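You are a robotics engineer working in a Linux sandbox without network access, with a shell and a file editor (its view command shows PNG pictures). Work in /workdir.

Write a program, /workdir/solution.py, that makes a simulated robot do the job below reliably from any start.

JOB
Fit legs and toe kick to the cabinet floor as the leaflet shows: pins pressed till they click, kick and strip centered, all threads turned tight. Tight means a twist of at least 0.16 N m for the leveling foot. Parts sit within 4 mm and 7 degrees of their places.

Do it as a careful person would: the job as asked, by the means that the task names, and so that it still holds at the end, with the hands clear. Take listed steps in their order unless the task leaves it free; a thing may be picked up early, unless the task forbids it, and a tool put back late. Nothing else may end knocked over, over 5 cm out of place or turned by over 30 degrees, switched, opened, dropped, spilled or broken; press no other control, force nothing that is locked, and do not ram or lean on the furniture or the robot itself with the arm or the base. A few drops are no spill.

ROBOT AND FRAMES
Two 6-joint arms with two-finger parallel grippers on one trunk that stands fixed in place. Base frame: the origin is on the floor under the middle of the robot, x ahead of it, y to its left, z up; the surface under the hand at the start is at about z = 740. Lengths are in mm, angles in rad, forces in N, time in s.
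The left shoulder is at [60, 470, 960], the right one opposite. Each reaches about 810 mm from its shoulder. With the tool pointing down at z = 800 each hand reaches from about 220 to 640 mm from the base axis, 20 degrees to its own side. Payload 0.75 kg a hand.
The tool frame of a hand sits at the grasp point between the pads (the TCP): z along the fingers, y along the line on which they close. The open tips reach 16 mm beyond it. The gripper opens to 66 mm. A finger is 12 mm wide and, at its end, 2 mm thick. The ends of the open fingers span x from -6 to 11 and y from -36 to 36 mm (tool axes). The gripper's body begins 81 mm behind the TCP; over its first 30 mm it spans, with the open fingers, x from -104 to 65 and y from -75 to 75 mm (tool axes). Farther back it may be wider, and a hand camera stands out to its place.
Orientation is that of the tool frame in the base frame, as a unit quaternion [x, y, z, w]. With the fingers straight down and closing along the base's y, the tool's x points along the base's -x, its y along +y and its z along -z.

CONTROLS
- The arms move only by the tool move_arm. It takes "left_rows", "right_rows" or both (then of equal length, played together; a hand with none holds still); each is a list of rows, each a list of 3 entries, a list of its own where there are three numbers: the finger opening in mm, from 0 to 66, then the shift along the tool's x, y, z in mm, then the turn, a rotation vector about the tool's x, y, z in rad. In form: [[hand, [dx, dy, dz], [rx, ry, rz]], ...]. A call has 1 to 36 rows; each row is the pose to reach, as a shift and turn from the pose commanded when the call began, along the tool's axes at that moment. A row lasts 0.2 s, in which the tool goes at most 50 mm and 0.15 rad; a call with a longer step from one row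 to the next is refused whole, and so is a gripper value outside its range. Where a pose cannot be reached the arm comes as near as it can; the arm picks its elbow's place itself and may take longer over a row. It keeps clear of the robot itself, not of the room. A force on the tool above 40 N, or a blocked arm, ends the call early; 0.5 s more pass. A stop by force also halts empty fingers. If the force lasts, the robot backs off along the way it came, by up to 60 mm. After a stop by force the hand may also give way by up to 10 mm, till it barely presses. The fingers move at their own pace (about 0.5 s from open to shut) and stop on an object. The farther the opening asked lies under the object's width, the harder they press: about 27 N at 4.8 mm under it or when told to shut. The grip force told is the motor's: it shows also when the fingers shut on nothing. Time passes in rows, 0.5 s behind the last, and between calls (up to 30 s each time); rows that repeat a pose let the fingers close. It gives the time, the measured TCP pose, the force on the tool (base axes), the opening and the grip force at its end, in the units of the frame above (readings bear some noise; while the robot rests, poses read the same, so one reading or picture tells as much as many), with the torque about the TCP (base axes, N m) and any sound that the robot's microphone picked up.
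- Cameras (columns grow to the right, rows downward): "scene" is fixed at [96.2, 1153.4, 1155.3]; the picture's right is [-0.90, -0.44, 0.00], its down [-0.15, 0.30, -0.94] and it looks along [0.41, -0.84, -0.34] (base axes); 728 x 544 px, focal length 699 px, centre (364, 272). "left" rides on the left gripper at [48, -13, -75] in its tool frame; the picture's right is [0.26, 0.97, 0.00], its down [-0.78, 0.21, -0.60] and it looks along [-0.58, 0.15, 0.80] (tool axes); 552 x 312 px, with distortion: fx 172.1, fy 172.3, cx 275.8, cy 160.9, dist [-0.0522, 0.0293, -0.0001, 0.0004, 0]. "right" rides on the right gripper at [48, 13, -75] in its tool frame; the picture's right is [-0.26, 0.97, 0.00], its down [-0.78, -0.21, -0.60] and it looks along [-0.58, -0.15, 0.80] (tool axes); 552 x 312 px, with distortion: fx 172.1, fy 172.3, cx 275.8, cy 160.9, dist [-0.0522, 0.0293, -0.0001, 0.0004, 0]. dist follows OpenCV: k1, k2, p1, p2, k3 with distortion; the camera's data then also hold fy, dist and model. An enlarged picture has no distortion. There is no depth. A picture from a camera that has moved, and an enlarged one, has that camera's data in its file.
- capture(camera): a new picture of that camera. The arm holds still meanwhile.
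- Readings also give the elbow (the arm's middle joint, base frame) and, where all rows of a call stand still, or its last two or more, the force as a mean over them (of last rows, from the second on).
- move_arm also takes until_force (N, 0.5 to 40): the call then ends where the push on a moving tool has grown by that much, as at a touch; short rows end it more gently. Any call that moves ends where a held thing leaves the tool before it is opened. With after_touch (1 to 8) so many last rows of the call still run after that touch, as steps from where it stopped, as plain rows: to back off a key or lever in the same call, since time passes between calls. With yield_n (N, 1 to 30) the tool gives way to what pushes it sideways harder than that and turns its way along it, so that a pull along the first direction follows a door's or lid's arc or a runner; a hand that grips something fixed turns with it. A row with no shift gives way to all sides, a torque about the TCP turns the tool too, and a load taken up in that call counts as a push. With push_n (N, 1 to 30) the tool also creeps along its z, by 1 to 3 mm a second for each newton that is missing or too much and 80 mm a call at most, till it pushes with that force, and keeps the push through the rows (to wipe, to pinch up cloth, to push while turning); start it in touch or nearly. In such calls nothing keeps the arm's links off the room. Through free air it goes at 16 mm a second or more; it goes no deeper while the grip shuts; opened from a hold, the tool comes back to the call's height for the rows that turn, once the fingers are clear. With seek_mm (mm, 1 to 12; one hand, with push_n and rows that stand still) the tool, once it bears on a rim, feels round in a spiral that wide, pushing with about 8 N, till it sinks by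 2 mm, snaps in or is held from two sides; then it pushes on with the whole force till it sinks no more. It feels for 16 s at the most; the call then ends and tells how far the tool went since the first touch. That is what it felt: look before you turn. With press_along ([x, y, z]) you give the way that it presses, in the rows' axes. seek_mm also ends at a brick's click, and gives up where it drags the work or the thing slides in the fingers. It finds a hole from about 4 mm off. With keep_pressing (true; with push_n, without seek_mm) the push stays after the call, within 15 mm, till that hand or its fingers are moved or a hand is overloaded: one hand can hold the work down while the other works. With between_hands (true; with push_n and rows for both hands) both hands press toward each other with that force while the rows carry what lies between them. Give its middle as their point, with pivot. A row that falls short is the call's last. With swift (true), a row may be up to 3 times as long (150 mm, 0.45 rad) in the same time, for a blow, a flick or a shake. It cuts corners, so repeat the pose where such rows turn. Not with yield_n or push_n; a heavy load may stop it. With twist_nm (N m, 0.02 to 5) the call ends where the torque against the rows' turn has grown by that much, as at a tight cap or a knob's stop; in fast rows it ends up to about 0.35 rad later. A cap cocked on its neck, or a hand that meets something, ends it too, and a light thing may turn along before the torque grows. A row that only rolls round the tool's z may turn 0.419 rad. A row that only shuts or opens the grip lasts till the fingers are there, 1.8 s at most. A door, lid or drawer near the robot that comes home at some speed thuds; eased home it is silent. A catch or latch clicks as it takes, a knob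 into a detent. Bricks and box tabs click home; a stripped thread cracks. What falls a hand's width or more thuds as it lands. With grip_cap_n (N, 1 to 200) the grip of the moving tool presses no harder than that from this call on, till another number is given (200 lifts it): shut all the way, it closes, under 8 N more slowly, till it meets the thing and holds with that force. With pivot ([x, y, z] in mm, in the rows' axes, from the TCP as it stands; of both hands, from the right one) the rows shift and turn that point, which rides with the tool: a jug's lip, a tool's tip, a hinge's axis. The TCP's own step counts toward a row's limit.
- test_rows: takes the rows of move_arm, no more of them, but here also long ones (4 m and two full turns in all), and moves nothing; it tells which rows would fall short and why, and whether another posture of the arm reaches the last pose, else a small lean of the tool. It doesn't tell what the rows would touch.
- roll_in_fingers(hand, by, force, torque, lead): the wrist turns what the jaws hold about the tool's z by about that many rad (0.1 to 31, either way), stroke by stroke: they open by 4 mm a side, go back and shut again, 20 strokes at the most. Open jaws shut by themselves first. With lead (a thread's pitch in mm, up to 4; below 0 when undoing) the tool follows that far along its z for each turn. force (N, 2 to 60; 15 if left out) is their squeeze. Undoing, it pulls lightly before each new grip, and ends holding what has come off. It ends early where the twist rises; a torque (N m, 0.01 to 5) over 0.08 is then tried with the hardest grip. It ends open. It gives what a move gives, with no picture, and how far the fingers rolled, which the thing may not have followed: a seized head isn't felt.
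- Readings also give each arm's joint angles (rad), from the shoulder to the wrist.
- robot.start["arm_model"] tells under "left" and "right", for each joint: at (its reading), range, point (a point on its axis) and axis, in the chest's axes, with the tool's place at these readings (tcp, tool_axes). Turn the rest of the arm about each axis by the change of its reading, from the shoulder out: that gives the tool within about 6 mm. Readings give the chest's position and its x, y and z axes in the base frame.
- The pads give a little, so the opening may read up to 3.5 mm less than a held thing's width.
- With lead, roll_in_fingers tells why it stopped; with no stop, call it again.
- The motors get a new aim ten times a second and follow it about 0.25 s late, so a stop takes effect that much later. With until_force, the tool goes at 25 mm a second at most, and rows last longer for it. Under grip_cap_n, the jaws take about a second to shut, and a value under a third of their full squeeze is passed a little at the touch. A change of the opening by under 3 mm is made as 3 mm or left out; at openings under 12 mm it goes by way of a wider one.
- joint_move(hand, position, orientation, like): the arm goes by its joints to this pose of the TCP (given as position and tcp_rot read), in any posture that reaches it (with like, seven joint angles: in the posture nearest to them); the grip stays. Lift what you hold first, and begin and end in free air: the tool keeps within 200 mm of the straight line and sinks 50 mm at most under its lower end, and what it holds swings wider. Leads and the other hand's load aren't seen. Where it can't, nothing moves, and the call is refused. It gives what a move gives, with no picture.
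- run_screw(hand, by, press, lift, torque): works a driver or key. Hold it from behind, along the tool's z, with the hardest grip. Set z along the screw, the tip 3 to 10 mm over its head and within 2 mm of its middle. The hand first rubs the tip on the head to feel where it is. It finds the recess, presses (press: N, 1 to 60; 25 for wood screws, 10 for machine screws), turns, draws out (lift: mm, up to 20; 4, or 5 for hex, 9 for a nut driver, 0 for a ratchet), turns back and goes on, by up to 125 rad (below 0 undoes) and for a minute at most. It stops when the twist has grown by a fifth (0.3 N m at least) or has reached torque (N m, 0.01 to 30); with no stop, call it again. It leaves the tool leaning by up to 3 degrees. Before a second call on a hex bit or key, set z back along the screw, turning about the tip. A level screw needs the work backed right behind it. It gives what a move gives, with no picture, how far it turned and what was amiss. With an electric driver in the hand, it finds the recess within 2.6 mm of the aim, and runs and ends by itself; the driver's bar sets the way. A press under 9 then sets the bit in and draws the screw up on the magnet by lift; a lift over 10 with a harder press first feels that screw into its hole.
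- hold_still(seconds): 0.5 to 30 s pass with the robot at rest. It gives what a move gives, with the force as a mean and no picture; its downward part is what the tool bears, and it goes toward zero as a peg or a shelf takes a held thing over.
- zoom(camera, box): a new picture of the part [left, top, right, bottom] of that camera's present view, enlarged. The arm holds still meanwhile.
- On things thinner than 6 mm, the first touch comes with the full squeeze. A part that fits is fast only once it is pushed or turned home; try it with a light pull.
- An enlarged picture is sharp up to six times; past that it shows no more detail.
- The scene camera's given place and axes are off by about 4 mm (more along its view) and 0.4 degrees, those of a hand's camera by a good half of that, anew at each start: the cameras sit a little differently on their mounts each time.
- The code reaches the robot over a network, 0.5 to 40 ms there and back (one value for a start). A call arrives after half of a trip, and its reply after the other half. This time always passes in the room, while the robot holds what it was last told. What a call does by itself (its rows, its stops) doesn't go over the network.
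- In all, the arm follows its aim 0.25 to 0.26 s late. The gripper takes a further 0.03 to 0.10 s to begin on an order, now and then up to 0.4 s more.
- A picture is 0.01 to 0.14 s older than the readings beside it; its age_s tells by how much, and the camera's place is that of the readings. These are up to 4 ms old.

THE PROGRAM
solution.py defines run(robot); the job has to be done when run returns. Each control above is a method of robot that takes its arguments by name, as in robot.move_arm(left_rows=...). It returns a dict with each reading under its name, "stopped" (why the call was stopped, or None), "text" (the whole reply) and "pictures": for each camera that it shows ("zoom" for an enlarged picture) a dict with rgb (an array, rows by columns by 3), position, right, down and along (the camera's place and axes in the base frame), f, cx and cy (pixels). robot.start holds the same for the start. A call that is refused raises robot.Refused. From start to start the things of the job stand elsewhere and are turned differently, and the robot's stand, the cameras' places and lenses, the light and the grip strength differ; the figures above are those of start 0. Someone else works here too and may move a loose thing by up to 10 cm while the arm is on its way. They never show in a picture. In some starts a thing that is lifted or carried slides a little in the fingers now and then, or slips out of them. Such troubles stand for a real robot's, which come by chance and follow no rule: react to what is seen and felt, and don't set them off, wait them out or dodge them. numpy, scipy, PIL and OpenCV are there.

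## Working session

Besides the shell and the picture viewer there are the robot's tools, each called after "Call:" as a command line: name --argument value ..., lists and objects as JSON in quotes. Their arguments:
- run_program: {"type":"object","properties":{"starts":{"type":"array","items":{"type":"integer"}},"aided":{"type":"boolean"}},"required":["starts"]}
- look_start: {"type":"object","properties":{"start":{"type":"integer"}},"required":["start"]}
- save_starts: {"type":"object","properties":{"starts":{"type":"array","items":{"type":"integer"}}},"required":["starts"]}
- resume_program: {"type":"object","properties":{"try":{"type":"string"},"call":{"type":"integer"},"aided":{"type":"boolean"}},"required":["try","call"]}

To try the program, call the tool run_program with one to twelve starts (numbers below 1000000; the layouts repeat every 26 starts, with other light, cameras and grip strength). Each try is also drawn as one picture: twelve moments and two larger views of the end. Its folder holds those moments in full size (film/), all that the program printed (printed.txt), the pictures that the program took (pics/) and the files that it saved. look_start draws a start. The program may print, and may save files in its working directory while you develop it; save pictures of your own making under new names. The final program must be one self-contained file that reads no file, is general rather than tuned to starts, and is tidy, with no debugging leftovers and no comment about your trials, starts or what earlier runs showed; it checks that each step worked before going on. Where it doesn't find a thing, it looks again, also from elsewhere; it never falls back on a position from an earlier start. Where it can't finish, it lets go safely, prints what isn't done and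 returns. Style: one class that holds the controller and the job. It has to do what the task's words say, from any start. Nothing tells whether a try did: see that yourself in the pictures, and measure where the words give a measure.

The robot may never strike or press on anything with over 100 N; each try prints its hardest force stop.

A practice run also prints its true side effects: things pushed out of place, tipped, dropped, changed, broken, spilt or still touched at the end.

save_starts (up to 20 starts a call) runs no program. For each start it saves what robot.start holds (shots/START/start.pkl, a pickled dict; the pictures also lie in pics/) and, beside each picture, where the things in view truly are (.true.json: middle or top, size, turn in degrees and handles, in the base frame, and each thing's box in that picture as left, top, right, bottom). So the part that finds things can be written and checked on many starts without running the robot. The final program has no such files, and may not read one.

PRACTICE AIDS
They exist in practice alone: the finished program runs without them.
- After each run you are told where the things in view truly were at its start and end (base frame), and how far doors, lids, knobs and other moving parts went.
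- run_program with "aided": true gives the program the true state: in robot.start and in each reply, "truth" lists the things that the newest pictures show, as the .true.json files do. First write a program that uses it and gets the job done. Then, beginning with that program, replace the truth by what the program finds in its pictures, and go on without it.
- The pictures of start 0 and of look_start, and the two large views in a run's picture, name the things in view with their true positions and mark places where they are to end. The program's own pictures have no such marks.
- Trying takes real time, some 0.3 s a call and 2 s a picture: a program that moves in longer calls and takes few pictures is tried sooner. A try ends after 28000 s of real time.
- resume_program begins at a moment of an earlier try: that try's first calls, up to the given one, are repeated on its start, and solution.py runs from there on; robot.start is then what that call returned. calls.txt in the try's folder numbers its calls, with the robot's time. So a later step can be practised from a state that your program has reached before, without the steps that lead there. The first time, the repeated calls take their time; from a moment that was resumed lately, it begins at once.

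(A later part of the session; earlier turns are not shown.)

Call:
run_program --starts '[13,14,20,21,22,8,11,12,43,44]'

```text
start 13: the program ran to its end; ended at 1510 s after 1013 calls; force stops 0; side effects: none; picture: runs/039_start13/film.png
truly, at the start (base frame, mm): cabinet floor panel middle [338.0, 35.0, 749.0], turned -90.0 degrees; leg socket middle [309.0, 310.0, 757.0], turned -41.0 degrees; square leg middle [347.0, -209.0, 791.0], turned -162.0 degrees; leg socket middle [424.0, 559.0, 757.0], turned 33.0 degrees; square leg middle [402.0, -193.0, 791.0], turned -69.0 degrees; leg socket middle [438.0, 283.0, 757.0], turned -1.0 degrees; square leg middle [430.0, -302.0, 791.0], turned -47.0 degrees; leg socket middle [595.0, 343.0, 757.0], turned 84.0 degrees; square leg middle [638.0, -139.0, 791.0], turned -100.0 degrees; toe kick clip middle [655.0, 89.0, 754.0], turned 179.0 degrees; toe kick clip middle [470.0, 393.0, 754.0], turned -176.0 degrees; toe kick middle [590.0, 42.0, 786.0], turned -90.0 degrees; sealing strip middle [503.0, 49.0, 748.0], turned -93.0 degrees; locking pin middle [255.0, 471.0, 748.0], turned 24.0 degrees; leveling foot middle [360.0, -388.0, 752.0], turned 84.0 degrees; locking pin middle [351.0, 589.0, 748.0], turned 67.0 degrees
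truly, at the end (base frame, mm): cabinet floor panel middle [338.0, 35.0, 749.0], turned -90.0 degrees; leg socket middle [253.0, -98.0, 766.0], turned 89.0 degrees; square leg middle [395.0, 184.0, 813.0], turned 90.0 degrees; leg socket middle [393.0, 167.0, 766.0], turned -90.0 degrees; square leg middle [253.0, 185.0, 813.0], turned 177.0 degrees; leg socket middle [252.0, 167.0, 766.0], turned -91.0 degrees; square leg middle [394.0, -116.0, 813.0], turned -90.0 degrees; leg socket middle [392.0, -98.0, 766.0], turned 90.0 degrees; square leg middle [253.0, -115.0, 813.0], turned -91.0 degrees; toe kick clip middle [407.0, -116.0, 798.0], turned -90.0 degrees; toe kick clip middle [408.0, 184.0, 798.0], turned -90.0 degrees; toe kick middle [431.0, 37.0, 825.0], turned -90.0 degrees; sealing strip middle [434.0, 36.0, 861.0], turned -90.0 degrees; locking pin middle [253.0, 141.0, 761.0], turned -45.0 degrees; leveling foot middle [253.0, -115.0, 864.0], turned 55.0 degrees; locking pin middle [393.0, 141.0, 761.0], turned -134.0 degrees

start 14: the program ran to its end; ended at 656 s after 404 calls; force stops 0; side effects: none; picture: runs/039_start14/film.png
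truly, at the start (base frame, mm): cabinet floor panel middle [419.0, 79.0, 749.0], turned -87.0 degrees; leg socket middle [315.0, 352.0, 757.0], turned 24.0 degrees; square leg middle [491.0, -255.0, 791.0], turned 29.0 degrees; leg socket middle [299.0, 457.0, 757.0], turned -1.0 degrees; square leg middle [375.0, -243.0, 791.0], turned -15.0 degrees; leg socket middle [585.0, 386.0, 757.0], turned -76.0 degrees; square leg middle [444.0, -178.0, 791.0], turned -34.0 degrees; leg socket middle [503.0, 344.0, 757.0], turned -118.0 degrees; square leg middle [400.0, -318.0, 791.0], turned -121.0 degrees; toe kick clip middle [743.0, 366.0, 754.0], turned -138.0 degrees; toe kick clip middle [639.0, 512.0, 754.0], turned -89.0 degrees; toe kick middle [686.0, 69.0, 786.0], turned -81.0 degrees; sealing strip middle [586.0, 116.0, 748.0], turned -87.0 degrees; locking pin middle [420.0, 461.0, 748.0], turned 78.0 degrees; leveling foot middle [480.0, -360.0, 752.0], turned 113.0 degrees; locking pin middle [517.0, 596.0, 748.0], turned -72.0 degrees
truly, at the end (base frame, mm): cabinet floor panel middle [420.0, 81.0, 749.0], turned -87.0 degrees; leg socket middle [329.0, 209.0, 766.0], turned -87.0 degrees; square leg middle [491.0, -255.0, 791.0], turned 29.0 degrees; leg socket middle [341.0, -55.0, 766.0], turned 93.0 degrees; square leg middle [375.0, -243.0, 791.0], turned -15.0 degrees; leg socket middle [481.0, -49.0, 766.0], turned 92.0 degrees; square leg middle [444.0, -178.0, 791.0], turned -34.0 degrees; leg socket middle [468.0, 216.0, 766.0], turned -87.0 degrees; square leg middle [306.0, -294.0, 754.0], turned -112.0 degrees; toe kick clip middle [743.0, 366.0, 754.0], turned -138.0 degrees; toe kick clip middle [639.0, 512.0, 754.0], turned -89.0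 degrees; toe kick middle [686.0, 69.0, 786.0], turned -81.0 degrees; sealing strip middle [586.0, 116.0, 748.0], turned -87.0 degrees; locking pin middle [480.0, -22.0, 762.0], turned 143.0 degrees; leveling foot middle [480.0, -360.0, 752.0], turned 113.0 degrees; locking pin middle [470.0, 189.0, 761.0], turned -132.0 degrees
Stopped because no hand can bring a leg to its place. Not done: leg 1, leg 2, leg 3, leg 4, clip 1, clip 2, foot 1, foot 2, foot 3, foot 4, kick 1, strip 1.

start 20: the program ran to its end; ended at 1291 s after 859 calls; force stops 0; side effects: none; picture: runs/039_start20/film.png
truly, at the start (base frame, mm): cabinet floor panel middle [413.0, 187.0, 749.0], turned -88.0 degrees; leg socket middle [473.0, 424.0, 757.0], turned 3.0 degrees; square leg middle [499.0, -322.0, 791.0], turned 87.0 degrees; leg socket middle [337.0, 453.0, 757.0], turned -127.0 degrees; square leg middle [503.0, -47.0, 791.0], turned 20.0 degrees; leg socket middle [384.0, 538.0, 757.0], turned -175.0 degrees; square leg middle [416.0, -113.0, 791.0], turned -62.0 degrees; leg socket middle [681.0, 436.0, 757.0], turned -2.0 degrees; square leg middle [362.0, -284.0, 791.0], turned 102.0 degrees; toe kick clip middle [593.0, 450.0, 754.0], turned -88.0 degrees; toe kick clip middle [558.0, 540.0, 754.0], turned -98.0 degrees; toe kick middle [682.0, 200.0, 786.0], turned -87.0 degrees; sealing strip middle [589.0, 115.0, 748.0], turned -85.0 degrees; locking pin middle [593.0, 613.0, 748.0], turned 35.0 degrees; leveling foot middle [350.0, -57.0, 752.0], turned 57.0 degrees; locking pin middle [427.0, 695.0, 748.0], turned -74.0 degrees
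truly, at the end (base frame, mm): cabinet floor panel middle [415.0, 186.0, 749.0], turned -88.0 degrees; leg socket middle [465.0, 319.0, 766.0], turned -88.0 degrees; square leg middle [475.0, 38.0, 813.0], turned 2.0 degrees; leg socket middle [326.0, 316.0, 766.0], turned -90.0 degrees; square leg middle [334.0, 33.0, 813.0], turned -1.0 degrees; leg socket middle [474.0, 55.0, 766.0], turned 92.0 degrees; square leg middle [465.0, 337.0, 813.0], turned -178.0 degrees; leg socket middle [334.0, 50.0, 766.0], turned 90.0 degrees; square leg middle [326.0, 333.0, 813.0], turned 0.0 degrees; toe kick clip middle [488.0, 38.0, 798.0], turned -88.0 degrees; toe kick clip middle [478.0, 337.0, 798.0], turned -88.0 degrees; toe kick middle [506.0, 191.0, 826.0], turned -88.0 degrees; sealing strip middle [507.0, 189.0, 862.0], turned -88.0 degrees; leveling foot middle [465.0, 337.0, 864.0], turned 11.0 degrees; locking pin middle [467.0, 293.0, 762.0], turned -118.0 degrees; leveling foot middle [334.0, 33.0, 864.0], turned 133.0 degrees

start 21: the program ran to its end; ended at 1308 s after 897 calls; force stops 1, the hardest at 40 N; side effects: none; picture: runs/039_start21/film.png
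truly, at the start (base frame, mm): cabinet floor panel middle [385.0, 209.0, 749.0], turned -91.0 degrees; leg socket middle [360.0, 461.0, 757.0], turned -167.0 degrees; square leg middle [398.0, -201.0, 791.0], turned 154.0 degrees; leg socket middle [343.0, 549.0, 757.0], turned -16.0 degrees; square leg middle [292.0, -67.0, 791.0], turned 59.0 degrees; leg socket middle [678.0, 486.0, 757.0], turned 23.0 degrees; square leg middle [502.0, -65.0, 791.0], turned 12.0 degrees; leg socket middle [568.0, 529.0, 757.0], turned 24.0 degrees; square leg middle [293.0, -169.0, 791.0], turned -157.0 degrees; toe kick clip middle [464.0, 471.0, 754.0], turned -37.0 degrees; toe kick clip middle [446.0, 726.0, 754.0], turned -51.0 degrees; toe kick middle [675.0, 212.0, 786.0], turned -84.0 degrees; sealing strip middle [599.0, 210.0, 748.0], turned -93.0 degrees; locking pin middle [471.0, 655.0, 748.0], turned 128.0 degrees; leveling foot middle [403.0, -65.0, 752.0], turned -138.0 degrees; locking pin middle [676.0, 607.0, 748.0], turned -55.0 degrees
truly, at the end (base frame, mm): cabinet floor panel middle [386.0, 209.0, 749.0], turned -91.0 degrees; leg socket middle [439.0, 76.0, 766.0], turned 89.0 degrees; square leg middle [300.0, 60.0, 813.0], turned 177.0 degrees; leg socket middle [302.0, 343.0, 766.0], turned -92.0 degrees; square leg middle [442.0, 359.0, 813.0], turned -1.0 degrees; leg socket middle [300.0, 78.0, 766.0], turned 88.0 degrees; square leg middle [439.0, 59.0, 813.0], turned 89.0 degrees; leg socket middle [442.0, 341.0, 766.0], turned -91.0 degrees; square leg middle [302.0, 360.0, 813.0], turned 87.0 degrees; toe kick clip middle [452.0, 58.0, 798.0], turned -91.0 degrees; toe kick clip middle [455.0, 359.0, 798.0], turned -90.0 degrees;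 toe kick middle [476.0, 210.0, 826.0], turned -91.0 degrees; sealing strip middle [478.0, 208.0, 862.0], turned -90.0 degrees; locking pin middle [442.0, 315.0, 763.0], turned -80.0 degrees; leveling foot middle [442.0, 359.0, 864.0], turned -154.0 degrees; locking pin middle [440.0, 103.0, 762.0], turned 29.0 degrees

start 22: the program ran to its end; ended at 1381 s after 933 calls; force stops 0; side effects: none; picture: runs/039_start22/film.png
truly, at the start (base frame, mm): cabinet floor panel middle [420.0, 166.0, 749.0], turned -89.0 degrees; leg socket middle [309.0, 449.0, 757.0], turned -107.0 degrees; square leg middle [551.0, -292.0, 791.0], turned -88.0 degrees; leg socket middle [654.0, 611.0, 757.0], turned 73.0 degrees; square leg middle [582.0, -104.0, 791.0], turned -134.0 degrees; leg socket middle [472.0, 645.0, 757.0], turned 87.0 degrees; square leg middle [663.0, -137.0, 791.0], turned 70.0 degrees; leg socket middle [514.0, 436.0, 757.0], turned -103.0 degrees; square leg middle [503.0, -136.0, 791.0], turned -148.0 degrees; toe kick clip middle [649.0, 345.0, 754.0], turned 6.0 degrees; toe kick clip middle [617.0, 499.0, 754.0], turned -33.0 degrees; toe kick middle [655.0, 104.0, 786.0], turned -88.0 degrees; sealing strip middle [593.0, 151.0, 748.0], turned -91.0 degrees; locking pin middle [310.0, 523.0, 748.0], turned -94.0 degrees; leveling foot middle [312.0, -218.0, 752.0], turned -178.0 degrees; locking pin middle [382.0, 617.0, 748.0], turned 24.0 degrees
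truly, at the end (base frame, mm): cabinet floor panel middle [420.0, 166.0, 749.0], turned -89.0 degrees; leg socket middle [338.0, 32.0, 766.0], turned 90.0 degrees; square leg middle [333.0, 314.0, 813.0], turned 179.0 degrees; leg socket middle [478.0, 34.0, 766.0], turned 91.0 degrees; leg socket middle [332.0, 297.0, 766.0], turned -90.0 degrees; square leg middle [338.0, 14.0, 813.0], turned -1.0 degrees; leg socket middle [473.0, 299.0, 766.0], turned -89.0 degrees; square leg middle [474.0, 316.0, 813.0], turned -179.0 degrees; toe kick clip middle [493.0, 17.0, 798.0], turned -89.0 degrees; toe kick clip middle [487.0, 316.0, 798.0], turned -89.0 degrees; toe kick middle [514.0, 169.0, 825.0], turned -89.0 degrees; sealing strip middle [517.0, 168.0, 861.0], turned -89.0 degrees; locking pin middle [478.0, 61.0, 762.0], turned 91.0 degrees; leveling foot middle [476.0, 316.0, 865.0], turned 174.0 degrees; locking pin middle [473.0, 273.0, 762.0], turned -117.0 degrees; leveling foot middle [482.0, 17.0, 865.0], turned -48.0 degrees

start 8: the program ran to its end; ended at 864 s after 686 calls; force stops 0; side effects: none; picture: runs/039_start8/film.png
truly, at the start (base frame, mm): cabinet floor panel middle [345.0, 148.0, 749.0], turned -89.0 degrees; leg socket middle [381.0, 500.0, 757.0], turned -177.0 degrees; square leg middle [704.0, -114.0, 791.0], turned -178.0 degrees; leg socket middle [284.0, 452.0, 757.0], turned -92.0 degrees; square leg middle [247.0, -95.0, 791.0], turned -75.0 degrees; leg socket middle [351.0, 414.0, 757.0], turned 98.0 degrees; square leg middle [262.0, -249.0, 791.0], turned -124.0 degrees; leg socket middle [672.0, 401.0, 757.0], turned -110.0 degrees; square leg middle [434.0, -190.0, 791.0], turned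 90.0 degrees; toe kick clip middle [586.0, 440.0, 754.0], turned 175.0 degrees; toe kick clip middle [371.0, 698.0, 754.0], turned -75.0 degrees; toe kick middle [580.0, 141.0, 786.0], turned -87.0 degrees; sealing strip middle [513.0, 169.0, 748.0], turned -92.0 degrees; locking pin middle [296.0, 613.0, 748.0], turned 97.0 degrees; leveling foot middle [481.0, -123.0, 752.0], turned -145.0 degrees; locking pin middle [499.0, 641.0, 748.0], turned -133.0 degrees
truly, at the end (base frame, mm): cabinet floor panel middle [345.0, 148.0, 749.0], turned -89.0 degrees; leg socket middle [398.0, 281.0, 766.0], turned -89.0 degrees; square leg middle [704.0, -114.0, 791.0], turned -178.0 degrees; leg socket middle [258.0, 279.0, 766.0], turned -89.0 degrees; square leg middle [247.0, -95.0, 791.0], turned -75.0 degrees; leg socket middle [402.0, 16.0, 766.0], turned 91.0 degrees; square leg middle [262.0, -249.0, 791.0], turned -124.0 degrees; leg socket middle [262.0, 14.0, 766.0], turned 91.0 degrees; square leg middle [434.0, -190.0, 791.0], turned 90.0 degrees; toe kick clip middle [586.0, 440.0, 754.0], turned 175.0 degrees; toe kick clip middle [371.0, 698.0, 754.0], turned -75.0 degrees; toe kick middle [580.0, 141.0, 786.0], turned -87.0 degrees; sealing strip middle [513.0, 169.0, 748.0], turned -92.0 degrees; locking pin middle [224.0, 539.0, 748.0], turned 67.0 degrees; leveling foot middle [481.0, -123.0, 752.0], turned -145.0 degrees; locking pin middle [499.0, 641.0, 748.0], turned -133.0 degrees
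Stopped because a pin was not found. Not done: pin 1, pin 2, pin 3, pin 4, leg 1, leg 2, leg 3, leg 4, clip 1, clip 2, foot 1, foot 2, foot 3, foot 4, kick 1, strip 1.

start 11: the program ran to its end; ended at 1263 s after 861 calls; force stops 0; side effects: none; picture: runs/039_start11/film.png
truly, at the start (base frame, mm): cabinet floor panel middle [407.0, 183.0, 749.0], turned -92.0 degrees; leg socket middle [395.0, 464.0, 757.0], turned 4.0 degrees; square leg middle [359.0, -105.0, 791.0], turned 34.0 degrees; leg socket middle [345.0, 713.0, 757.0], turned -56.0 degrees; square leg middle [506.0, -72.0, 791.0], turned 132.0 degrees; leg socket middle [430.0, 735.0, 757.0], turned 97.0 degrees; square leg middle [447.0, -109.0, 791.0], turned -39.0 degrees; leg socket middle [605.0, 675.0, 757.0], turned 103.0 degrees; square leg middle [320.0, -163.0, 791.0], turned 9.0 degrees; toe kick clip middle [596.0, 408.0, 754.0], turned -19.0 degrees; toe kick clip middle [531.0, 530.0, 754.0], turned 117.0 degrees; toe kick middle [659.0, 194.0, 786.0], turned -88.0 degrees; sealing strip middle [604.0, 141.0, 748.0], turned 90.0 degrees; locking pin middle [435.0, 562.0, 748.0], turned -133.0 degrees; leveling foot middle [531.0, -210.0, 752.0], turned -47.0 degrees; locking pin middle [277.0, 424.0, 748.0], turned -173.0 degrees
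truly, at the end (base frame, mm): cabinet floor panel middle [408.0, 183.0, 749.0], turned -93.0 degrees; leg socket middle [468.0, 313.0, 766.0], turned -93.0 degrees; square leg middle [469.0, 331.0, 813.0], turned -3.0 degrees; leg socket middle [329.0, 319.0, 766.0], turned -94.0 degrees; square leg middle [317.0, 37.0, 813.0], turned 86.0 degrees; leg socket middle [457.0, 48.0, 766.0], turned 87.0 degrees; square leg middle [330.0, 337.0, 813.0], turned 175.0 degrees; leg socket middle [318.0, 54.0, 766.0], turned 86.0 degrees; square leg middle [456.0, 31.0, 813.0], turned -3.0 degrees; toe kick clip middle [469.0, 30.0, 798.0], turned -93.0 degrees; toe kick clip middle [483.0, 330.0, 798.0], turned -93.0 degrees; toe kick middle [499.0, 180.0, 826.0], turned -93.0 degrees; sealing strip middle [500.0, 179.0, 862.0], turned 87.0 degrees; locking pin middle [458.0, 75.0, 761.0], turned 55.0 degrees; leveling foot middle [469.0, 331.0, 864.0], turned -145.0 degrees; locking pin middle [328.0, 293.0, 761.0], turned -144.0 degrees

start 12: the program ran to its end; ended at 1505 s after 976 calls; force stops 1, the hardest at 40 N; side effects: none; picture: runs/039_start12/film.png
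truly, at the start (base frame, mm): cabinet floor panel middle [352.0, 53.0, 749.0], turned -93.0 degrees; leg socket middle [315.0, 294.0, 757.0], turned -8.0 degrees; square leg middle [507.0, -203.0, 791.0], turned -158.0 degrees; leg socket middle [338.0, 588.0, 757.0], turned 180.0 degrees; square leg middle [472.0, -318.0, 791.0], turned 87.0 degrees; leg socket middle [288.0, 389.0, 757.0], turned 134.0 degrees; square leg middle [663.0, -170.0, 791.0], turned -68.0 degrees; leg socket middle [436.0, 387.0, 757.0], turned 58.0 degrees; square leg middle [704.0, -270.0, 791.0], turned -94.0 degrees; toe kick clip middle [616.0, 320.0, 754.0], turned 131.0 degrees; toe kick clip middle [605.0, 430.0, 754.0], turned -143.0 degrees; toe kick middle [596.0, 46.0, 786.0], turned -93.0 degrees; sealing strip middle [519.0, 153.0, 748.0], turned -90.0 degrees; locking pin middle [390.0, 300.0, 748.0], turned -77.0 degrees; leveling foot middle [492.0, -436.0, 752.0], turned 147.0 degrees; locking pin middle [608.0, 535.0, 748.0], turned -178.0 degrees
truly, at the end (base frame, mm): cabinet floor panel middle [352.0, 53.0, 749.0], turned -93.0 degrees; leg socket middle [274.0, 190.0, 766.0], turned -94.0 degrees; square leg middle [415.0, 200.0, 813.0], turned 87.0 degrees; leg socket middle [402.0, -81.0, 766.0], turned 87.0 degrees; square leg middle [401.0, -98.0, 813.0], turned -3.0 degrees; leg socket middle [262.0, -75.0, 766.0], turned 86.0 degrees; square leg middle [275.0, 207.0, 813.0], turned 174.0 degrees; leg socket middle [413.0, 183.0, 766.0], turned -93.0 degrees; square leg middle [261.0, -93.0, 813.0], turned -95.0 degrees; toe kick clip middle [415.0, -99.0, 798.0], turned -93.0 degrees; toe kick clip middle [428.0, 199.0, 798.0], turned -93.0 degrees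; toe kick middle [444.0, 50.0, 826.0], turned -93.0 degrees; sealing strip middle [349.0, 193.0, 886.0], turned 172.0 degrees; locking pin middle [273.0, 163.0, 762.0], turned -80.0 degrees; leveling foot middle [275.0, 207.0, 864.0], turned 54.0 degrees; leveling foot middle [261.0, -93.0, 864.0], turned -87.0 degrees
Stopped because no hand can bring a strip to its place. Not done: strip 1.

start 43: the program ran to its end; ended at 1370 s after 910 calls; force stops 0; side effects: none; picture: runs/039_start43/film.png
truly, at the start (base frame, mm): cabinet floor panel middle [411.0, 80.0, 749.0], turned -93.0 degrees; leg socket middle [329.0, 366.0, 757.0], turned 4.0 degrees; square leg middle [675.0, -138.0, 791.0], turned -1.0 degrees; leg socket middle [320.0, 612.0, 757.0], turned 24.0 degrees; square leg middle [283.0, -148.0, 791.0], turned 89.0 degrees; leg socket middle [566.0, 623.0, 757.0], turned -33.0 degrees; square leg middle [450.0, -217.0, 791.0], turned 122.0 degrees; leg socket middle [577.0, 342.0, 757.0], turned -161.0 degrees; square leg middle [524.0, -245.0, 791.0], turned 90.0 degrees; toe kick clip middle [720.0, 409.0, 754.0], turned -118.0 degrees; toe kick clip middle [440.0, 393.0, 754.0], turned -163.0 degrees; toe kick middle [675.0, 125.0, 786.0], turned -80.0 degrees; sealing strip middle [585.0, 102.0, 748.0], turned -89.0 degrees; locking pin middle [506.0, 395.0, 748.0], turned 20.0 degrees; leveling foot middle [312.0, -212.0, 752.0], turned -157.0 degrees; locking pin middle [626.0, 521.0, 748.0], turned -159.0 degrees
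truly, at the end (base frame, mm): cabinet floor panel middle [410.0, 80.0, 749.0], turned -93.0 degrees; leg socket middle [318.0, -47.0, 766.0], turned 85.0 degrees; square leg middle [317.0, -64.0, 813.0], turned -5.0 degrees; leg socket middle [333.0, 218.0, 766.0], turned -95.0 degrees; square leg middle [473.0, 227.0, 813.0], turned 87.0 degrees; leg socket middle [473.0, 209.0, 766.0], turned -93.0 degrees; square leg middle [335.0, 235.0, 813.0], turned 174.0 degrees; leg socket middle [457.0, -55.0, 766.0], turned 87.0 degrees; square leg middle [456.0, -73.0, 813.0], turned 87.0 degrees; toe kick clip middle [470.0, -74.0, 798.0], turned -93.0 degrees; toe kick clip middle [487.0, 226.0, 798.0], turned -93.0 degrees; toe kick middle [501.0, 77.0, 826.0], turned -93.0 degrees; sealing strip middle [503.0, 77.0, 862.0], turned -93.0 degrees; locking pin middle [332.0, 191.0, 763.0], turned -137.0 degrees; leveling foot middle [457.0, -73.0, 864.0], turned 168.0 degrees; locking pin middle [459.0, -29.0, 761.0], turned 83.0 degrees

start 44: the program ran to its end; ended at 1615 s after 1064 calls; force stops 1, the hardest at 40 N; side effects: none; picture: runs/039_start44/film.png
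truly, at the start (base frame, mm): cabinet floor panel middle [415.0, 100.0, 749.0], turned -90.0 degrees; leg socket middle [307.0, 358.0, 757.0], turned 91.0 degrees; square leg middle [455.0, -171.0, 791.0], turned 165.0 degrees; leg socket middle [342.0, 452.0, 757.0], turned -5.0 degrees; square leg middle [537.0, -181.0, 791.0], turned 158.0 degrees; leg socket middle [565.0, 370.0, 757.0], turned 123.0 degrees; square leg middle [418.0, -412.0, 791.0], turned 78.0 degrees; leg socket middle [697.0, 246.0, 757.0], turned -89.0 degrees; square leg middle [664.0, -185.0, 791.0], turned 84.0 degrees; toe kick clip middle [341.0, 635.0, 754.0], turned 146.0 degrees; toe kick clip middle [508.0, 617.0, 754.0], turned 61.0 degrees; toe kick middle [643.0, 73.0, 786.0], turned -90.0 degrees; sealing strip middle [582.0, 118.0, 748.0], turned -90.0 degrees; locking pin middle [680.0, 448.0, 748.0], turned 6.0 degrees; leveling foot middle [582.0, -295.0, 752.0], turned -4.0 degrees; locking pin middle [638.0, 528.0, 748.0], turned 141.0 degrees
truly, at the end (base frame, mm): cabinet floor panel middle [417.0, 99.0, 749.0], turned -89.0 degrees; leg socket middle [330.0, 230.0, 766.0], turned -91.0 degrees; square leg middle [472.0, 250.0, 813.0], turned -179.0 degrees; leg socket middle [470.0, 232.0, 766.0], turned -89.0 degrees; square leg middle [331.0, 248.0, 813.0], turned 179.0 degrees; leg socket middle [473.0, -33.0, 766.0], turned 91.0 degrees; square leg middle [475.0, -50.0, 813.0], turned -179.0 degrees; leg socket middle [334.0, -34.0, 766.0], turned 89.0 degrees; square leg middle [333.0, -52.0, 813.0], turned 88.0 degrees; toe kick clip middle [488.0, -50.0, 798.0], turned -89.0 degrees; toe kick clip middle [484.0, 250.0, 798.0], turned -89.0 degrees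; toe kick middle [510.0, 103.0, 825.0], turned -89.0 degrees; sealing strip middle [514.0, 99.0, 861.0], turned -89.0 degrees; leveling foot middle [477.0, -50.0, 865.0], turned 39.0 degrees; locking pin middle [473.0, -6.0, 761.0], turned 144.0 degrees; leveling foot middle [474.0, 250.0, 865.0], turned -154.0 degrees
```

View /workdir/runs/039_start44/film.png

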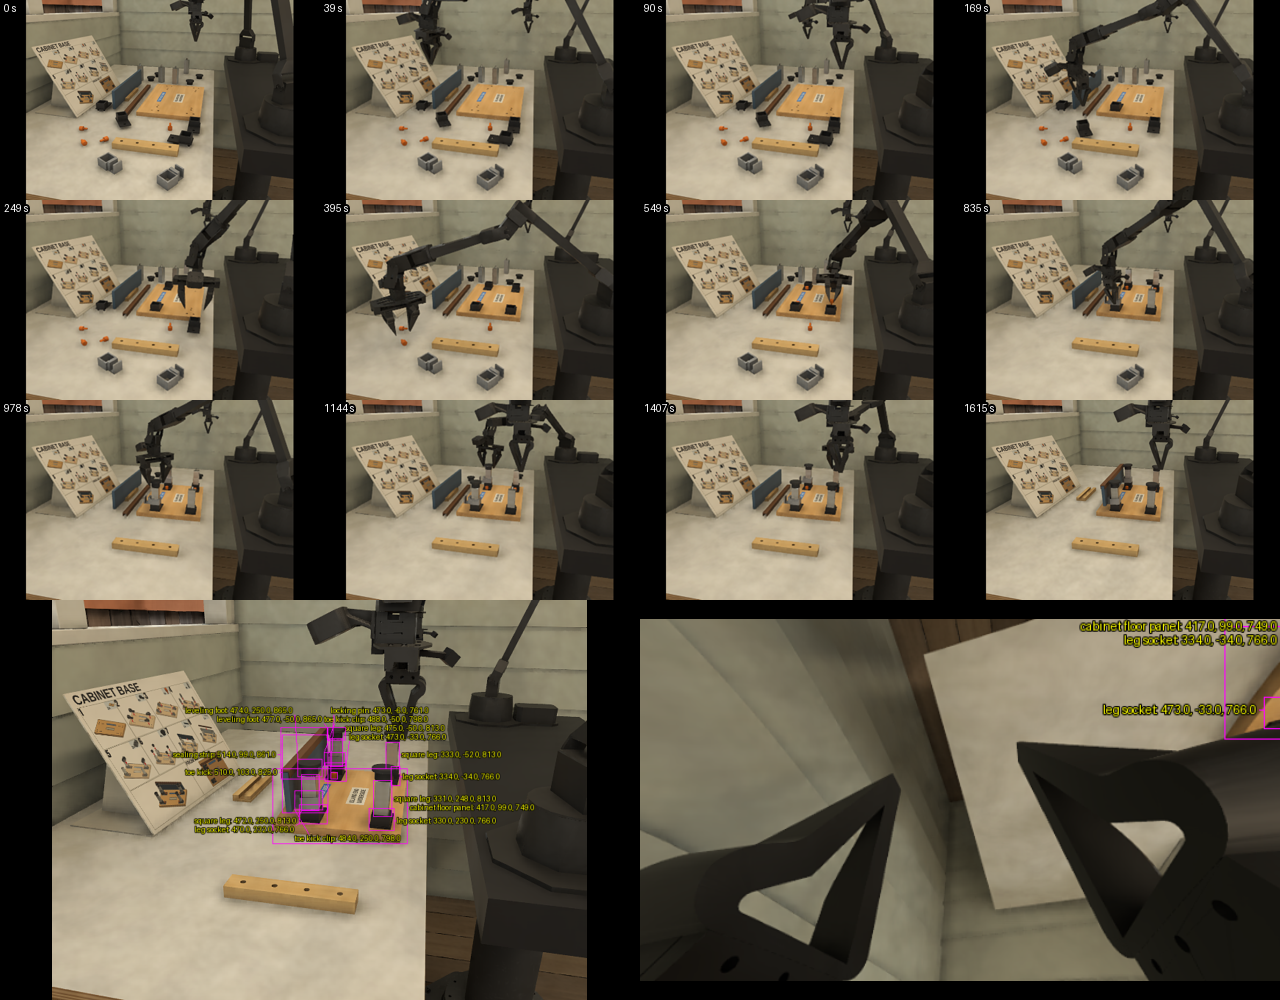

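```bash
cd /workdir; for n in 13 22 44 43 20 21 11; do echo == $n; sed -n '/STEP kick/,$p' runs/039_start$n/log.txt | grep -E "BAR|TROUBLE|PICK|TEXT" | cut -c1-170; done; ls runs/039_start44 runs/039_start44/film
```

```text
== 13
[6422 #900] PICK strip [505.  45. 748.] left cost 1.54 last True tilt 15 15 swing [-0.  0.  0.] w 19.2 to [308.  33. 758.]
[6501 #915] PICK kick [598. 425. 780.] left cost 1.4 last True tilt 15 21 swing [-0.  0.  0.] w 12.0 to [425.  32. 814.]
[6742 #943] BAR True [-4.1 -0.2 -0.4 -2.  -0.   0. ]
[6889 #957] BAR True [-1.  -1.1  0.7 -2.5 -0.  -0.1]
[6889 #957] PICK strip [310.  31. 766.] left cost 2.08 last True tilt 20 25 swing [-0. -0.  0.] w 19.2 to [435.  32. 869.]
[7190 #983] BAR True [-2.2  5.2 -0.6 -2.5 -0.1 -0.1]
[7357 #998] BAR True [-0.   5.5  0.3 -4.1  0.  -0.1]
[7496 #1012] BAR True [-0.2  5.2  0.5 -3.8  0.  -0.1]
== 22
[5018 #769] PICK strip [592. 151. 748.] left cost 3.27 last True tilt 12 10 swing [ 6. -0. -0.] w 19.2 to [389. 165. 758.]
[5134 #782] PICK kick [651. 103. 786.] left cost 15.03 last True tilt 25 25 swing [-16.   0.  -0.] w 12.0 to [505. 167. 814.]
[5236 #794] TROUBLE RuntimeError('no free way for the left hand') travel:1101 < hover:1561 < hook:1777 < insert:2099
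[5306 #802] PICK kick [474. 400. 780.] left cost 2.31 last True tilt 10 18 swing [0. 0. 0.] w 12.0 to [505. 167. 814.]
[5351 #811] TROUBLE RuntimeError('no free way for the left hand') travel:1101 < hover:1561 < aim:1703 < hook:1768 < insert:2099
[5393 #819] PICK kick [475. 400. 780.] left cost 2.29 last True tilt 10 18 swing [0. 0. 0.] w 12.0 to [505. 167. 814.]
[5485 #830] TROUBLE RuntimeError('no free way for the left hand') travel:1101 < hover:1561 < hook:1777 < insert:2099
[5572 #839] PICK kick [575. 350. 780.] left cost 0.99 last True tilt 10 18 swing [0. 0. 0.] w 12.0 to [505. 167. 814.]
[5643 #851] TROUBLE RuntimeError('no free way for the left hand') travel:1101 < hover:1561 < hook:1777 < insert:2099
[5769 #860] PICK kick [426. 166. 798.] left cost 0.86 last True tilt 10 18 swing [-0.  0. -0.] w 12.0 to [505. 167. 814.]
[6127 #883] BAR True [-0.4  0.2  0.1 -2.5 -0.  -0.1]
[6127 #883] PICK strip [389. 165. 766.] left cost 1.75 last True tilt 15 21 swing [-0. -0. -0.] w 19.2 to [516. 168. 868.]
[6461 #907] BAR True [ 0.   5.6 -1.1 -2.6 -0.  -0.1]
[6576 #919] BAR True [-0.5  6.1  0.5 -1.4  0.  -0.1]
[6702 #932] BAR True [ 0.1  6.3 -0.3 -1.9 -0.  -0.1]
== 44
[6580 #935] PICK strip [586. 114. 748.] left cost 4.02 last True tilt 12 10 swing [-6.  0.  0.] w 19.2 to [388.  99. 758.]
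[6653 #949] PICK kick [647.  69. 786.] left cost 19.88 last True tilt 29 25 swing [-22.   0.   0.] w 12.0 to [505.  98. 814.]
[6918 #976] BAR True [-2.5  0.4 -0.3 -3.9 -0.   0.2]
[7175 #991] BAR True [-1.9 -0.4  0.2 -4.3 -0.  -0. ]
[7393 #1006] BAR True [-1.6 -1.   0.6 -2.9 -0.   0.1]
[7393 #1006] PICK strip [391.  97. 766.] left cost 4.14 last True tilt 25 29 swing [ 0.  0. -0.] w 19.2 to [515.  98. 869.]
[7647 #1033] BAR True [-1.4  4.5  0.3 -2.5 -0.   0.2]
[7854 #1048] BAR True [-1.5  5.2  0.1 -2.5  0.   0.1]
[8036 #1063] BAR True [ 1.6  5.3 -0.3 -3.  -0.   0.1]
== 43
[5902 #820] PICK strip [588.  94. 748.] left cost 4.98 last True tilt 17 15 swing [-8. -0.  0.] w 19.2 to [384.  77. 758.]
[6038 #834] PICK kick [676. 116. 786.] left cost 19.59 last True tilt 35 33 swing [-18.  -0.   0.] w 12.0 to [500.  69. 814.]
[6464 #860] BAR True [ 2.4  0.3 -0.3 -2.7 -0.  -0. ]
[6585 #871] BAR True [-1.2 -1.5  0.8 -2.3 -0.   0.2]
[6586 #871] PICK strip [382.  79. 766.] left cost 6.58 last True tilt 35 38 swing [-0.  0. -0.] w 19.2 to [509.  68. 869.]
[6804 #894] BAR True [-0.3  3.3 -0.1 -1.4 -0.1  0.3]
[6950 #909] BAR True [-1.   1.8  0.6  0.1  0.   0.1]
== 20
[5298 #770] PICK strip [595. 116. 748.] left cost 3.66 last True tilt 20 20 swing [ 0. -0. -0.] w 19.2 to [389. 187. 758.]
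[5414 #783] PICK kick [691. 201. 786.] left cost 15.02 last True tilt 25 25 swing [-16.  -0.   0.] w 12.0 to [505. 191. 814.]
[5840 #810] BAR True [-0.9 -1.1  0.4 -2.4 -0.1  0.1]
[5840 #810] PICK strip [389. 187. 766.] left cost 1.05 last True tilt 10 18 swing [-0.  0. -0.] w 19.2 to [515. 191. 869.]
[6239 #834] BAR True [-0.9  2.2 -0.6 -0.7 -0.   0.1]
[6412 #846] BAR True [-0.6  2.1 -0.7 -0.4 -0.   0.1]
[6513 #858] BAR True [-0.5  2.3 -0.7 -0.5 -0.   0.1]
== 21
[5671 #822] PICK kick [673. 206. 786.] left cost 8.21 last True tilt 28 29 swing [-12.   0.  -0.] w 12.0 to [470. 204. 814.]
[6006 #847] BAR True [ 1.6  0.8 -1.2 -2.8  0.  -0. ]
[6222 #859] BAR True [-0.6 -1.6  0.4 -1.9 -0.   0.1]
[6222 #859] PICK strip [598. 204. 748.] left cost 1.65 last True tilt 15 21 swing [ 0. -0.  0.] w 19.2 to [479. 204. 869.]
[6535 #884] BAR True [-0.1  2.6 -1.  -0.9 -0.1  0.1]
[6611 #896] BAR True [-0.   1.8 -0.9 -0.3 -0.   0.1]
== 11
[5660 #788] PICK kick [665. 192. 786.] left cost 8.31 last True tilt 28 29 swing [-12.  -0.  -0.] w 12.0 to [497. 180. 814.]
[5949 #811] BAR True [ 0.4 -0.4 -0.7 -1.9  0.  -0.1]
[5950 #811] PICK strip [608. 140. 748.] left cost 4.57 last True tilt 15 21 swing [-0.  0. -0.] w 19.2 to [507. 179. 868.]
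[6512 #846] BAR True [-3.1  2.4 -1.7 -0.7 -0.   0. ]
[6618 #860] BAR True [ 0.4  1.9 -1.1 -0.1 -0.   0.1]
runs/039_start44:
calls.txt
clip0.state
clip1.state
film
film.png
foot0.state
foot1.state
foot2.state
foot3.state
kick0.state
leg0.state
leg1.state
leg2.state
leg3.state
log.txt
moves.pkl
ov
pics
pin0.state
pin1.state
pin2.state
pin3.state
printed.txt
replies.txt
socket0.state
socket1.state
socket2.state
socket3.state
solution.py
strip0.state
survey.state
sweep0111.state
sweep0111.views

runs/039_start44/film:
00_0s.png
01_39s.png
02_90s.png
03_169s.png
04_249s.png
05_395s.png
06_549s.png
07_835s.png
08_978s.png
09_1144s.png
10_1407s.png
11_1615s.png
```

```bash
cd /workdir; for f in runs/0{29,30,31,32,33,34,35,36,37}_start*/log.txt; do if grep -q "STEP strip" $f; then echo "$f: $(sed -n '/STEP strip/,$p' $f | grep "BAR True" | sed 's/.*BAR True//' | tr -d '\n' | cut -c1-200)"; fi; done; echo; sed -n '/STEP strip/,$p' runs/039_start13/log.txt | grep -vE "fit (panel|strip|kick)" | cut -c1-170 | head -60
```

```text
runs/029_start0/log.txt: 
runs/032_start0/log.txt:  [-6.2  3.2 -2.2 -1.2 -0.1 -0. ] [-0.   5.9 -2.3 -1.7 -0.1 -0.1]
runs/032_start3/log.txt:  [-0.4  4.7  0.9 -3.   0.   0.1]
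runs/032_start5/log.txt:  [-1.2  1.4  0.5 -1.6  0.1  0. ]
runs/035_start15/log.txt:  [ 0.4  6.5 -1.9 -3.9 -0.  -0.2] [ 0.3  6.2 -0.4 -2.  -0.  -0.1] [ 0.1  6.4 -0.3 -1.9 -0.  -0.1]
runs/035_start16/log.txt:  [-1.7  2.3 -0.7 -1.5 -0.  -0. ] [-0.8  2.3 -0.3 -0.7  0.   0.1] [-1.2  2.6 -0.2 -0.8  0.   0.1]
runs/035_start17/log.txt:  [-4.2  2.7 -1.5 -1.3 -0.   0.1] [-0.2  2.7 -0.3 -0.4  0.  -0.1] [-0.2  2.4  0.1 -0.3  0.  -0.1]
runs/035_start18/log.txt:  [-5.   2.5 -1.6 -2.  -0.  -0. ] [-0.5  2.2 -0.3 -1.1  0.   0. ] [-0.6  2.3 -0.3 -0.8  0.   0. ]
runs/035_start19/log.txt:  [ 0.1  6.2 -0.8 -3.5 -0.1  0.1] [ 0.3  5.7 -0.3 -1.8 -0.   0. ] [ 2.1  5.8 -0.2 -1.7 -0.   0. ] [-1.5  2.1  0.1 -0.1  0.  -0.1]

[6889 #957] STEP strip 0
[6889 #957] PICK strip [310.  31. 766.] left cost 2.08 last True tilt 20 25 swing [-0. -0.  0.] w 19.2 to [435.  32. 869.]
[6907 #962] settle [-0.1 -0.1 -0.9] trim [ 3.  5. -7. -4. -1. 10.]
[6956 #971] settle [-0.7 -0.7 -2.1] trim [  3.  12. -25.   3.   8.   7.]
[7011 #973]   trace 3 [-4.8 -2.6 -6.   0.5  0.6 -0.4] twist -0.04 F [ 14.8 -11.6  -2.9]
[7071 #974]   trace 5 [-3.7 -4.  -6.3  0.4  0.6 -0.3] twist -0.01 F [11.4 -9.4 -2.2]
[7124 #977]   shift [ 0.8  0.3 -0.1 -0.2 -0.  -0.1]
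[7144 #978]   sink 0 -3.79 [-0.5  2.2 -3.8  0.4 -0.1 -0.2] [-0.8  1.5  7.9]
[7190 #983] BAR True [-2.2  5.2 -0.6 -2.5 -0.1 -0.1]
[7214 #988] settle [ 0.8 -0.6  1.4] trim [  2.   9. -12.  -1.   7.   3.]
[7287 #992]   shift [ 0.9 -0.1 -1.3  0.   0.1 -0.1]
[7304 #993]   sink 0 -0.35 [-1.8 -0.8 -0.3 -0.  -0.3 -0.1] [ 4.6 -4.9  3.2]
[7357 #998] BAR True [-0.   5.5  0.3 -4.1  0.  -0.1]
[7380 #1003] settle [-0.2 -0.5  0.7] trim [  2.   8. -17.   0.   8.   3.]
[7438 #1006]   shift [-0.4  0.  -0.7 -0.1  0.  -0.1]
[7453 #1007]   sink 0 0.36 [-0.5  1.   0.4 -0.2 -0.4 -0. ] [ 8.7 -8.3  8.5]
[7496 #1012] BAR True [-0.2  5.2  0.5 -3.8  0.  -0.1]
[7496 #1012] DONE strip 0 clock 1507.1
[7496 #1012] STATE strip0
[7496 #1012] RECOVER [('left', 0.0, False), ('right', 62.2, False)]
[7503 #1013] RECOVER [('left', 0.0, False), ('right', 62.2, False)]grep: runs/036_start*/log.txt: No such file or directory
```

```bash
cd /workdir; sed -n '/STEP kick/,/DONE kick/p' runs/039_start22/log.txt | cut -c1-170 | head -42; echo; grep -h -E "TROUBLE|TEXT" runs/039_start{13,20,21,11,43,44}/log.txt | grep -v "heard: snap" | cut -c1-190
```

```text
[5016 #769] STEP kick 0
[5018 #769] PICK strip [592. 151. 748.] left cost 3.27 last True tilt 12 10 swing [ 6. -0. -0.] w 19.2 to [389. 165. 758.]
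[5041 #772]   fit strip 0.92 181 [ 0.3 -1.7  0.  -0.  -0.1  0.1] sd [ 2 34  8  4  6  1]
[5045 #773] settle [-0.1  1.3 -0.8] trim [-2. -4.  4.  1. -2. -1.]
[5059 #776]   fit strip 0.92 85 [-0.  -0.3 -0.6  0.1  0.5 -0.2] sd [20  2  9  8 11  3]
[5134 #782] PICK kick [651. 103. 786.] left cost 15.03 last True tilt 25 25 swing [-16.   0.  -0.] w 12.0 to [505. 167. 814.]
[5176 #786]   fit kick 0.89 221 [ 1.5  0.1  0.3 -0.4  0.6 -0.3] sd [ 2 24 13  6  2  1]
[5184 #787] settle [ 1.  -0.2  0.9] trim [ 0.  4. -9. -2.  7. -0.]
[5199 #790]   fit kick 0.91 59 [-0.8  0.6  1.4 -0.8 -0.3 -0. ] sd [23  2 14  3 14  4]
[5228 #793]   fit kick 0.93 59 [ 0.4  0.1 -0.2 -0.1  0.4 -0.1] sd [24  2 14  3 14  4]
[5236 #794] TROUBLE RuntimeError('no free way for the left hand') travel:1101 < hover:1561 < hook:1777 < insert:2099
[5236 #794] RECOVER [('left', 11.4, True), ('right', 59.8, False)]
[5236 #794] ASIDE kick
[5272 #796]   fit kick 0.95 59 [-0.3  0.  -0.   0.  -0.3 -0.1] sd [23  2 14  3 14  4]
[5306 #802] PICK kick [474. 400. 780.] left cost 2.31 last True tilt 10 18 swing [0. 0. 0.] w 12.0 to [505. 167. 814.]
[5316 #805]   fit kick 0.77 205 [ 0.8 -0.5  0.1  0.1  0.3  0.1] sd [26  2 13  2  6  1]
[5323 #806] settle [ 0.3 -0.8  0.4] trim [-1.  2. -2.  0.  2. -1.]
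[5336 #809]   fit kick 0.91 39 [ 0.2  0.2 -1.3 -0.1 -0.1 -0.1] sd [22  2 12  4 14  4]
[5351 #811] TROUBLE RuntimeError('no free way for the left hand') travel:1101 < hover:1561 < aim:1703 < hook:1768 < insert:2099
[5351 #811] RECOVER [('left', 11.4, True), ('right', 59.8, False)]
[5351 #811] ASIDE kick
[5360 #813]   fit kick 0.93 39 [ 0.1  0.  -0.5 -0.2  0.1 -0.1] sd [22  2 11  3 14  4]
[5393 #819] PICK kick [475. 400. 780.] left cost 2.29 last True tilt 10 18 swing [0. 0. 0.] w 12.0 to [505. 167. 814.]
[5403 #822]   fit kick 0.77 204 [-0.4  0.1 -0.1  0.2  0.4 -0.4] sd [26  2 13  2  6  1]
[5409 #823] settle [-1.3  0.5  0.7] trim [-2. -3.  5. -1. -2.  1.]
[5423 #826]   fit kick 0.94 38 [ 0.3  0.2 -1.5 -0.1  0.  -0.1] sd [22  2 11  3 13  4]
[5464 #829]   fit kick 0.93 51 [-0.1  0.  -0.3 -0.1 -0.3 -0.1] sd [21  2 10  3 10  4]
[5485 #830] TROUBLE RuntimeError('no free way for the left hand') travel:1101 < hover:1561 < hook:1777 < insert:2099
[5485 #830] RECOVER [('left', 11.4, True), ('right', 59.8, False)]
[5485 #830] ASIDE kick
[5541 #833]   fit kick 0.87 51 [ 0.  -0.  -0.1 -0.   0.  -0.1] sd [21  2 11  3 10  4]
[5572 #839] PICK kick [575. 350. 780.] left cost 0.99 last True tilt 10 18 swing [0. 0. 0.] w 12.0 to [505. 167. 814.]
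[5599 #843]   fit kick 0.94 223 [ 1.6  1.7  0.4 -0.   0.1 -0. ] sd [ 2 31 13  5  2  1]
[5604 #844] settle [ 0.9 -0.3  0.2] trim [-1.  2. -5.  3.  4. -4.]
[5616 #847]   fit kick 0.73 40 [ 0.3  0.3 -0.9 -0.3  0.3 -0.1] sd [21  3 12  3 13  5]
[5637 #850]   fit kick 0.95 40 [ 0.   0.2 -0.4 -0.2 -0.1 -0.1] sd [21  3 11  3 13  4]
[5643 #851] TROUBLE RuntimeError('no free way for the left hand') travel:1101 < hover:1561 < hook:1777 < insert:2099
[5643 #851] RECOVER [('left', 11.4, True), ('right', 59.8, False)]
[5643 #851] ASIDE kick
[5694 #854]   fit kick 0.96 40 [ 0.1  0.  -0.1 -0.1  0.1 -0. ] sd [21  3 12  3 13  4]
[5769 #860] PICK kick [426. 166. 798.] left cost 0.86 last True tilt 10 18 swing [-0.  0. -0.] w 12.0 to [505. 167. 814.]
[5791 #863]   fit kick 0.62 170 [ 5.  -1.8 -0.9  0.1 -2.  -1.2] sd [ 2 37 13  5  2  1]

[3160 #535] TROUBLE RuntimeError('the clip does not lie in the fingers as it should') measure_held:1618 < sight_held:1624 < pick:1651
[6288 #885] TEXT move_arm stopped in row 4 (right hand): the torque grew by the amount asked; the commanded pose is now the measured one
[3103 #533] TEXT move_arm stopped in row 4 (left hand): the torque grew by the amount asked; the commanded pose is now the measured one
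[3887 #613] TEXT move_arm stopped in row 6 (left hand): the torque grew by the amount asked; the commanded pose is now the measured one
[4569 #717] TEXT move_arm stopped in row 4 (left hand): the torque grew by the amount asked; the commanded pose is now the measured one
[5534 #807] TEXT move_arm stopped in row 4 (left hand): the torque grew by the amount asked; the commanded pose is now the measured one
[3265 #526] TEXT move_arm stopped in row 4 (left hand): the torque grew by the amount asked; the commanded pose is now the measured one
[4107 #622] TEXT move_arm stopped in row 4 (left hand): the torque grew by the amount asked; the commanded pose is now the measured one
[4001 #649] TEXT move_arm stopped in row 4 (left hand): the torque grew by the amount asked; the commanded pose is now the measured one
[4594 #735] TEXT move_arm stopped in row 6 (right hand): the torque grew by the amount asked; the commanded pose is now the measured one
[6489 #919] TEXT move_arm stopped in row 4 (right hand): the torque grew by the amount asked; the commanded pose is now the measured one
```

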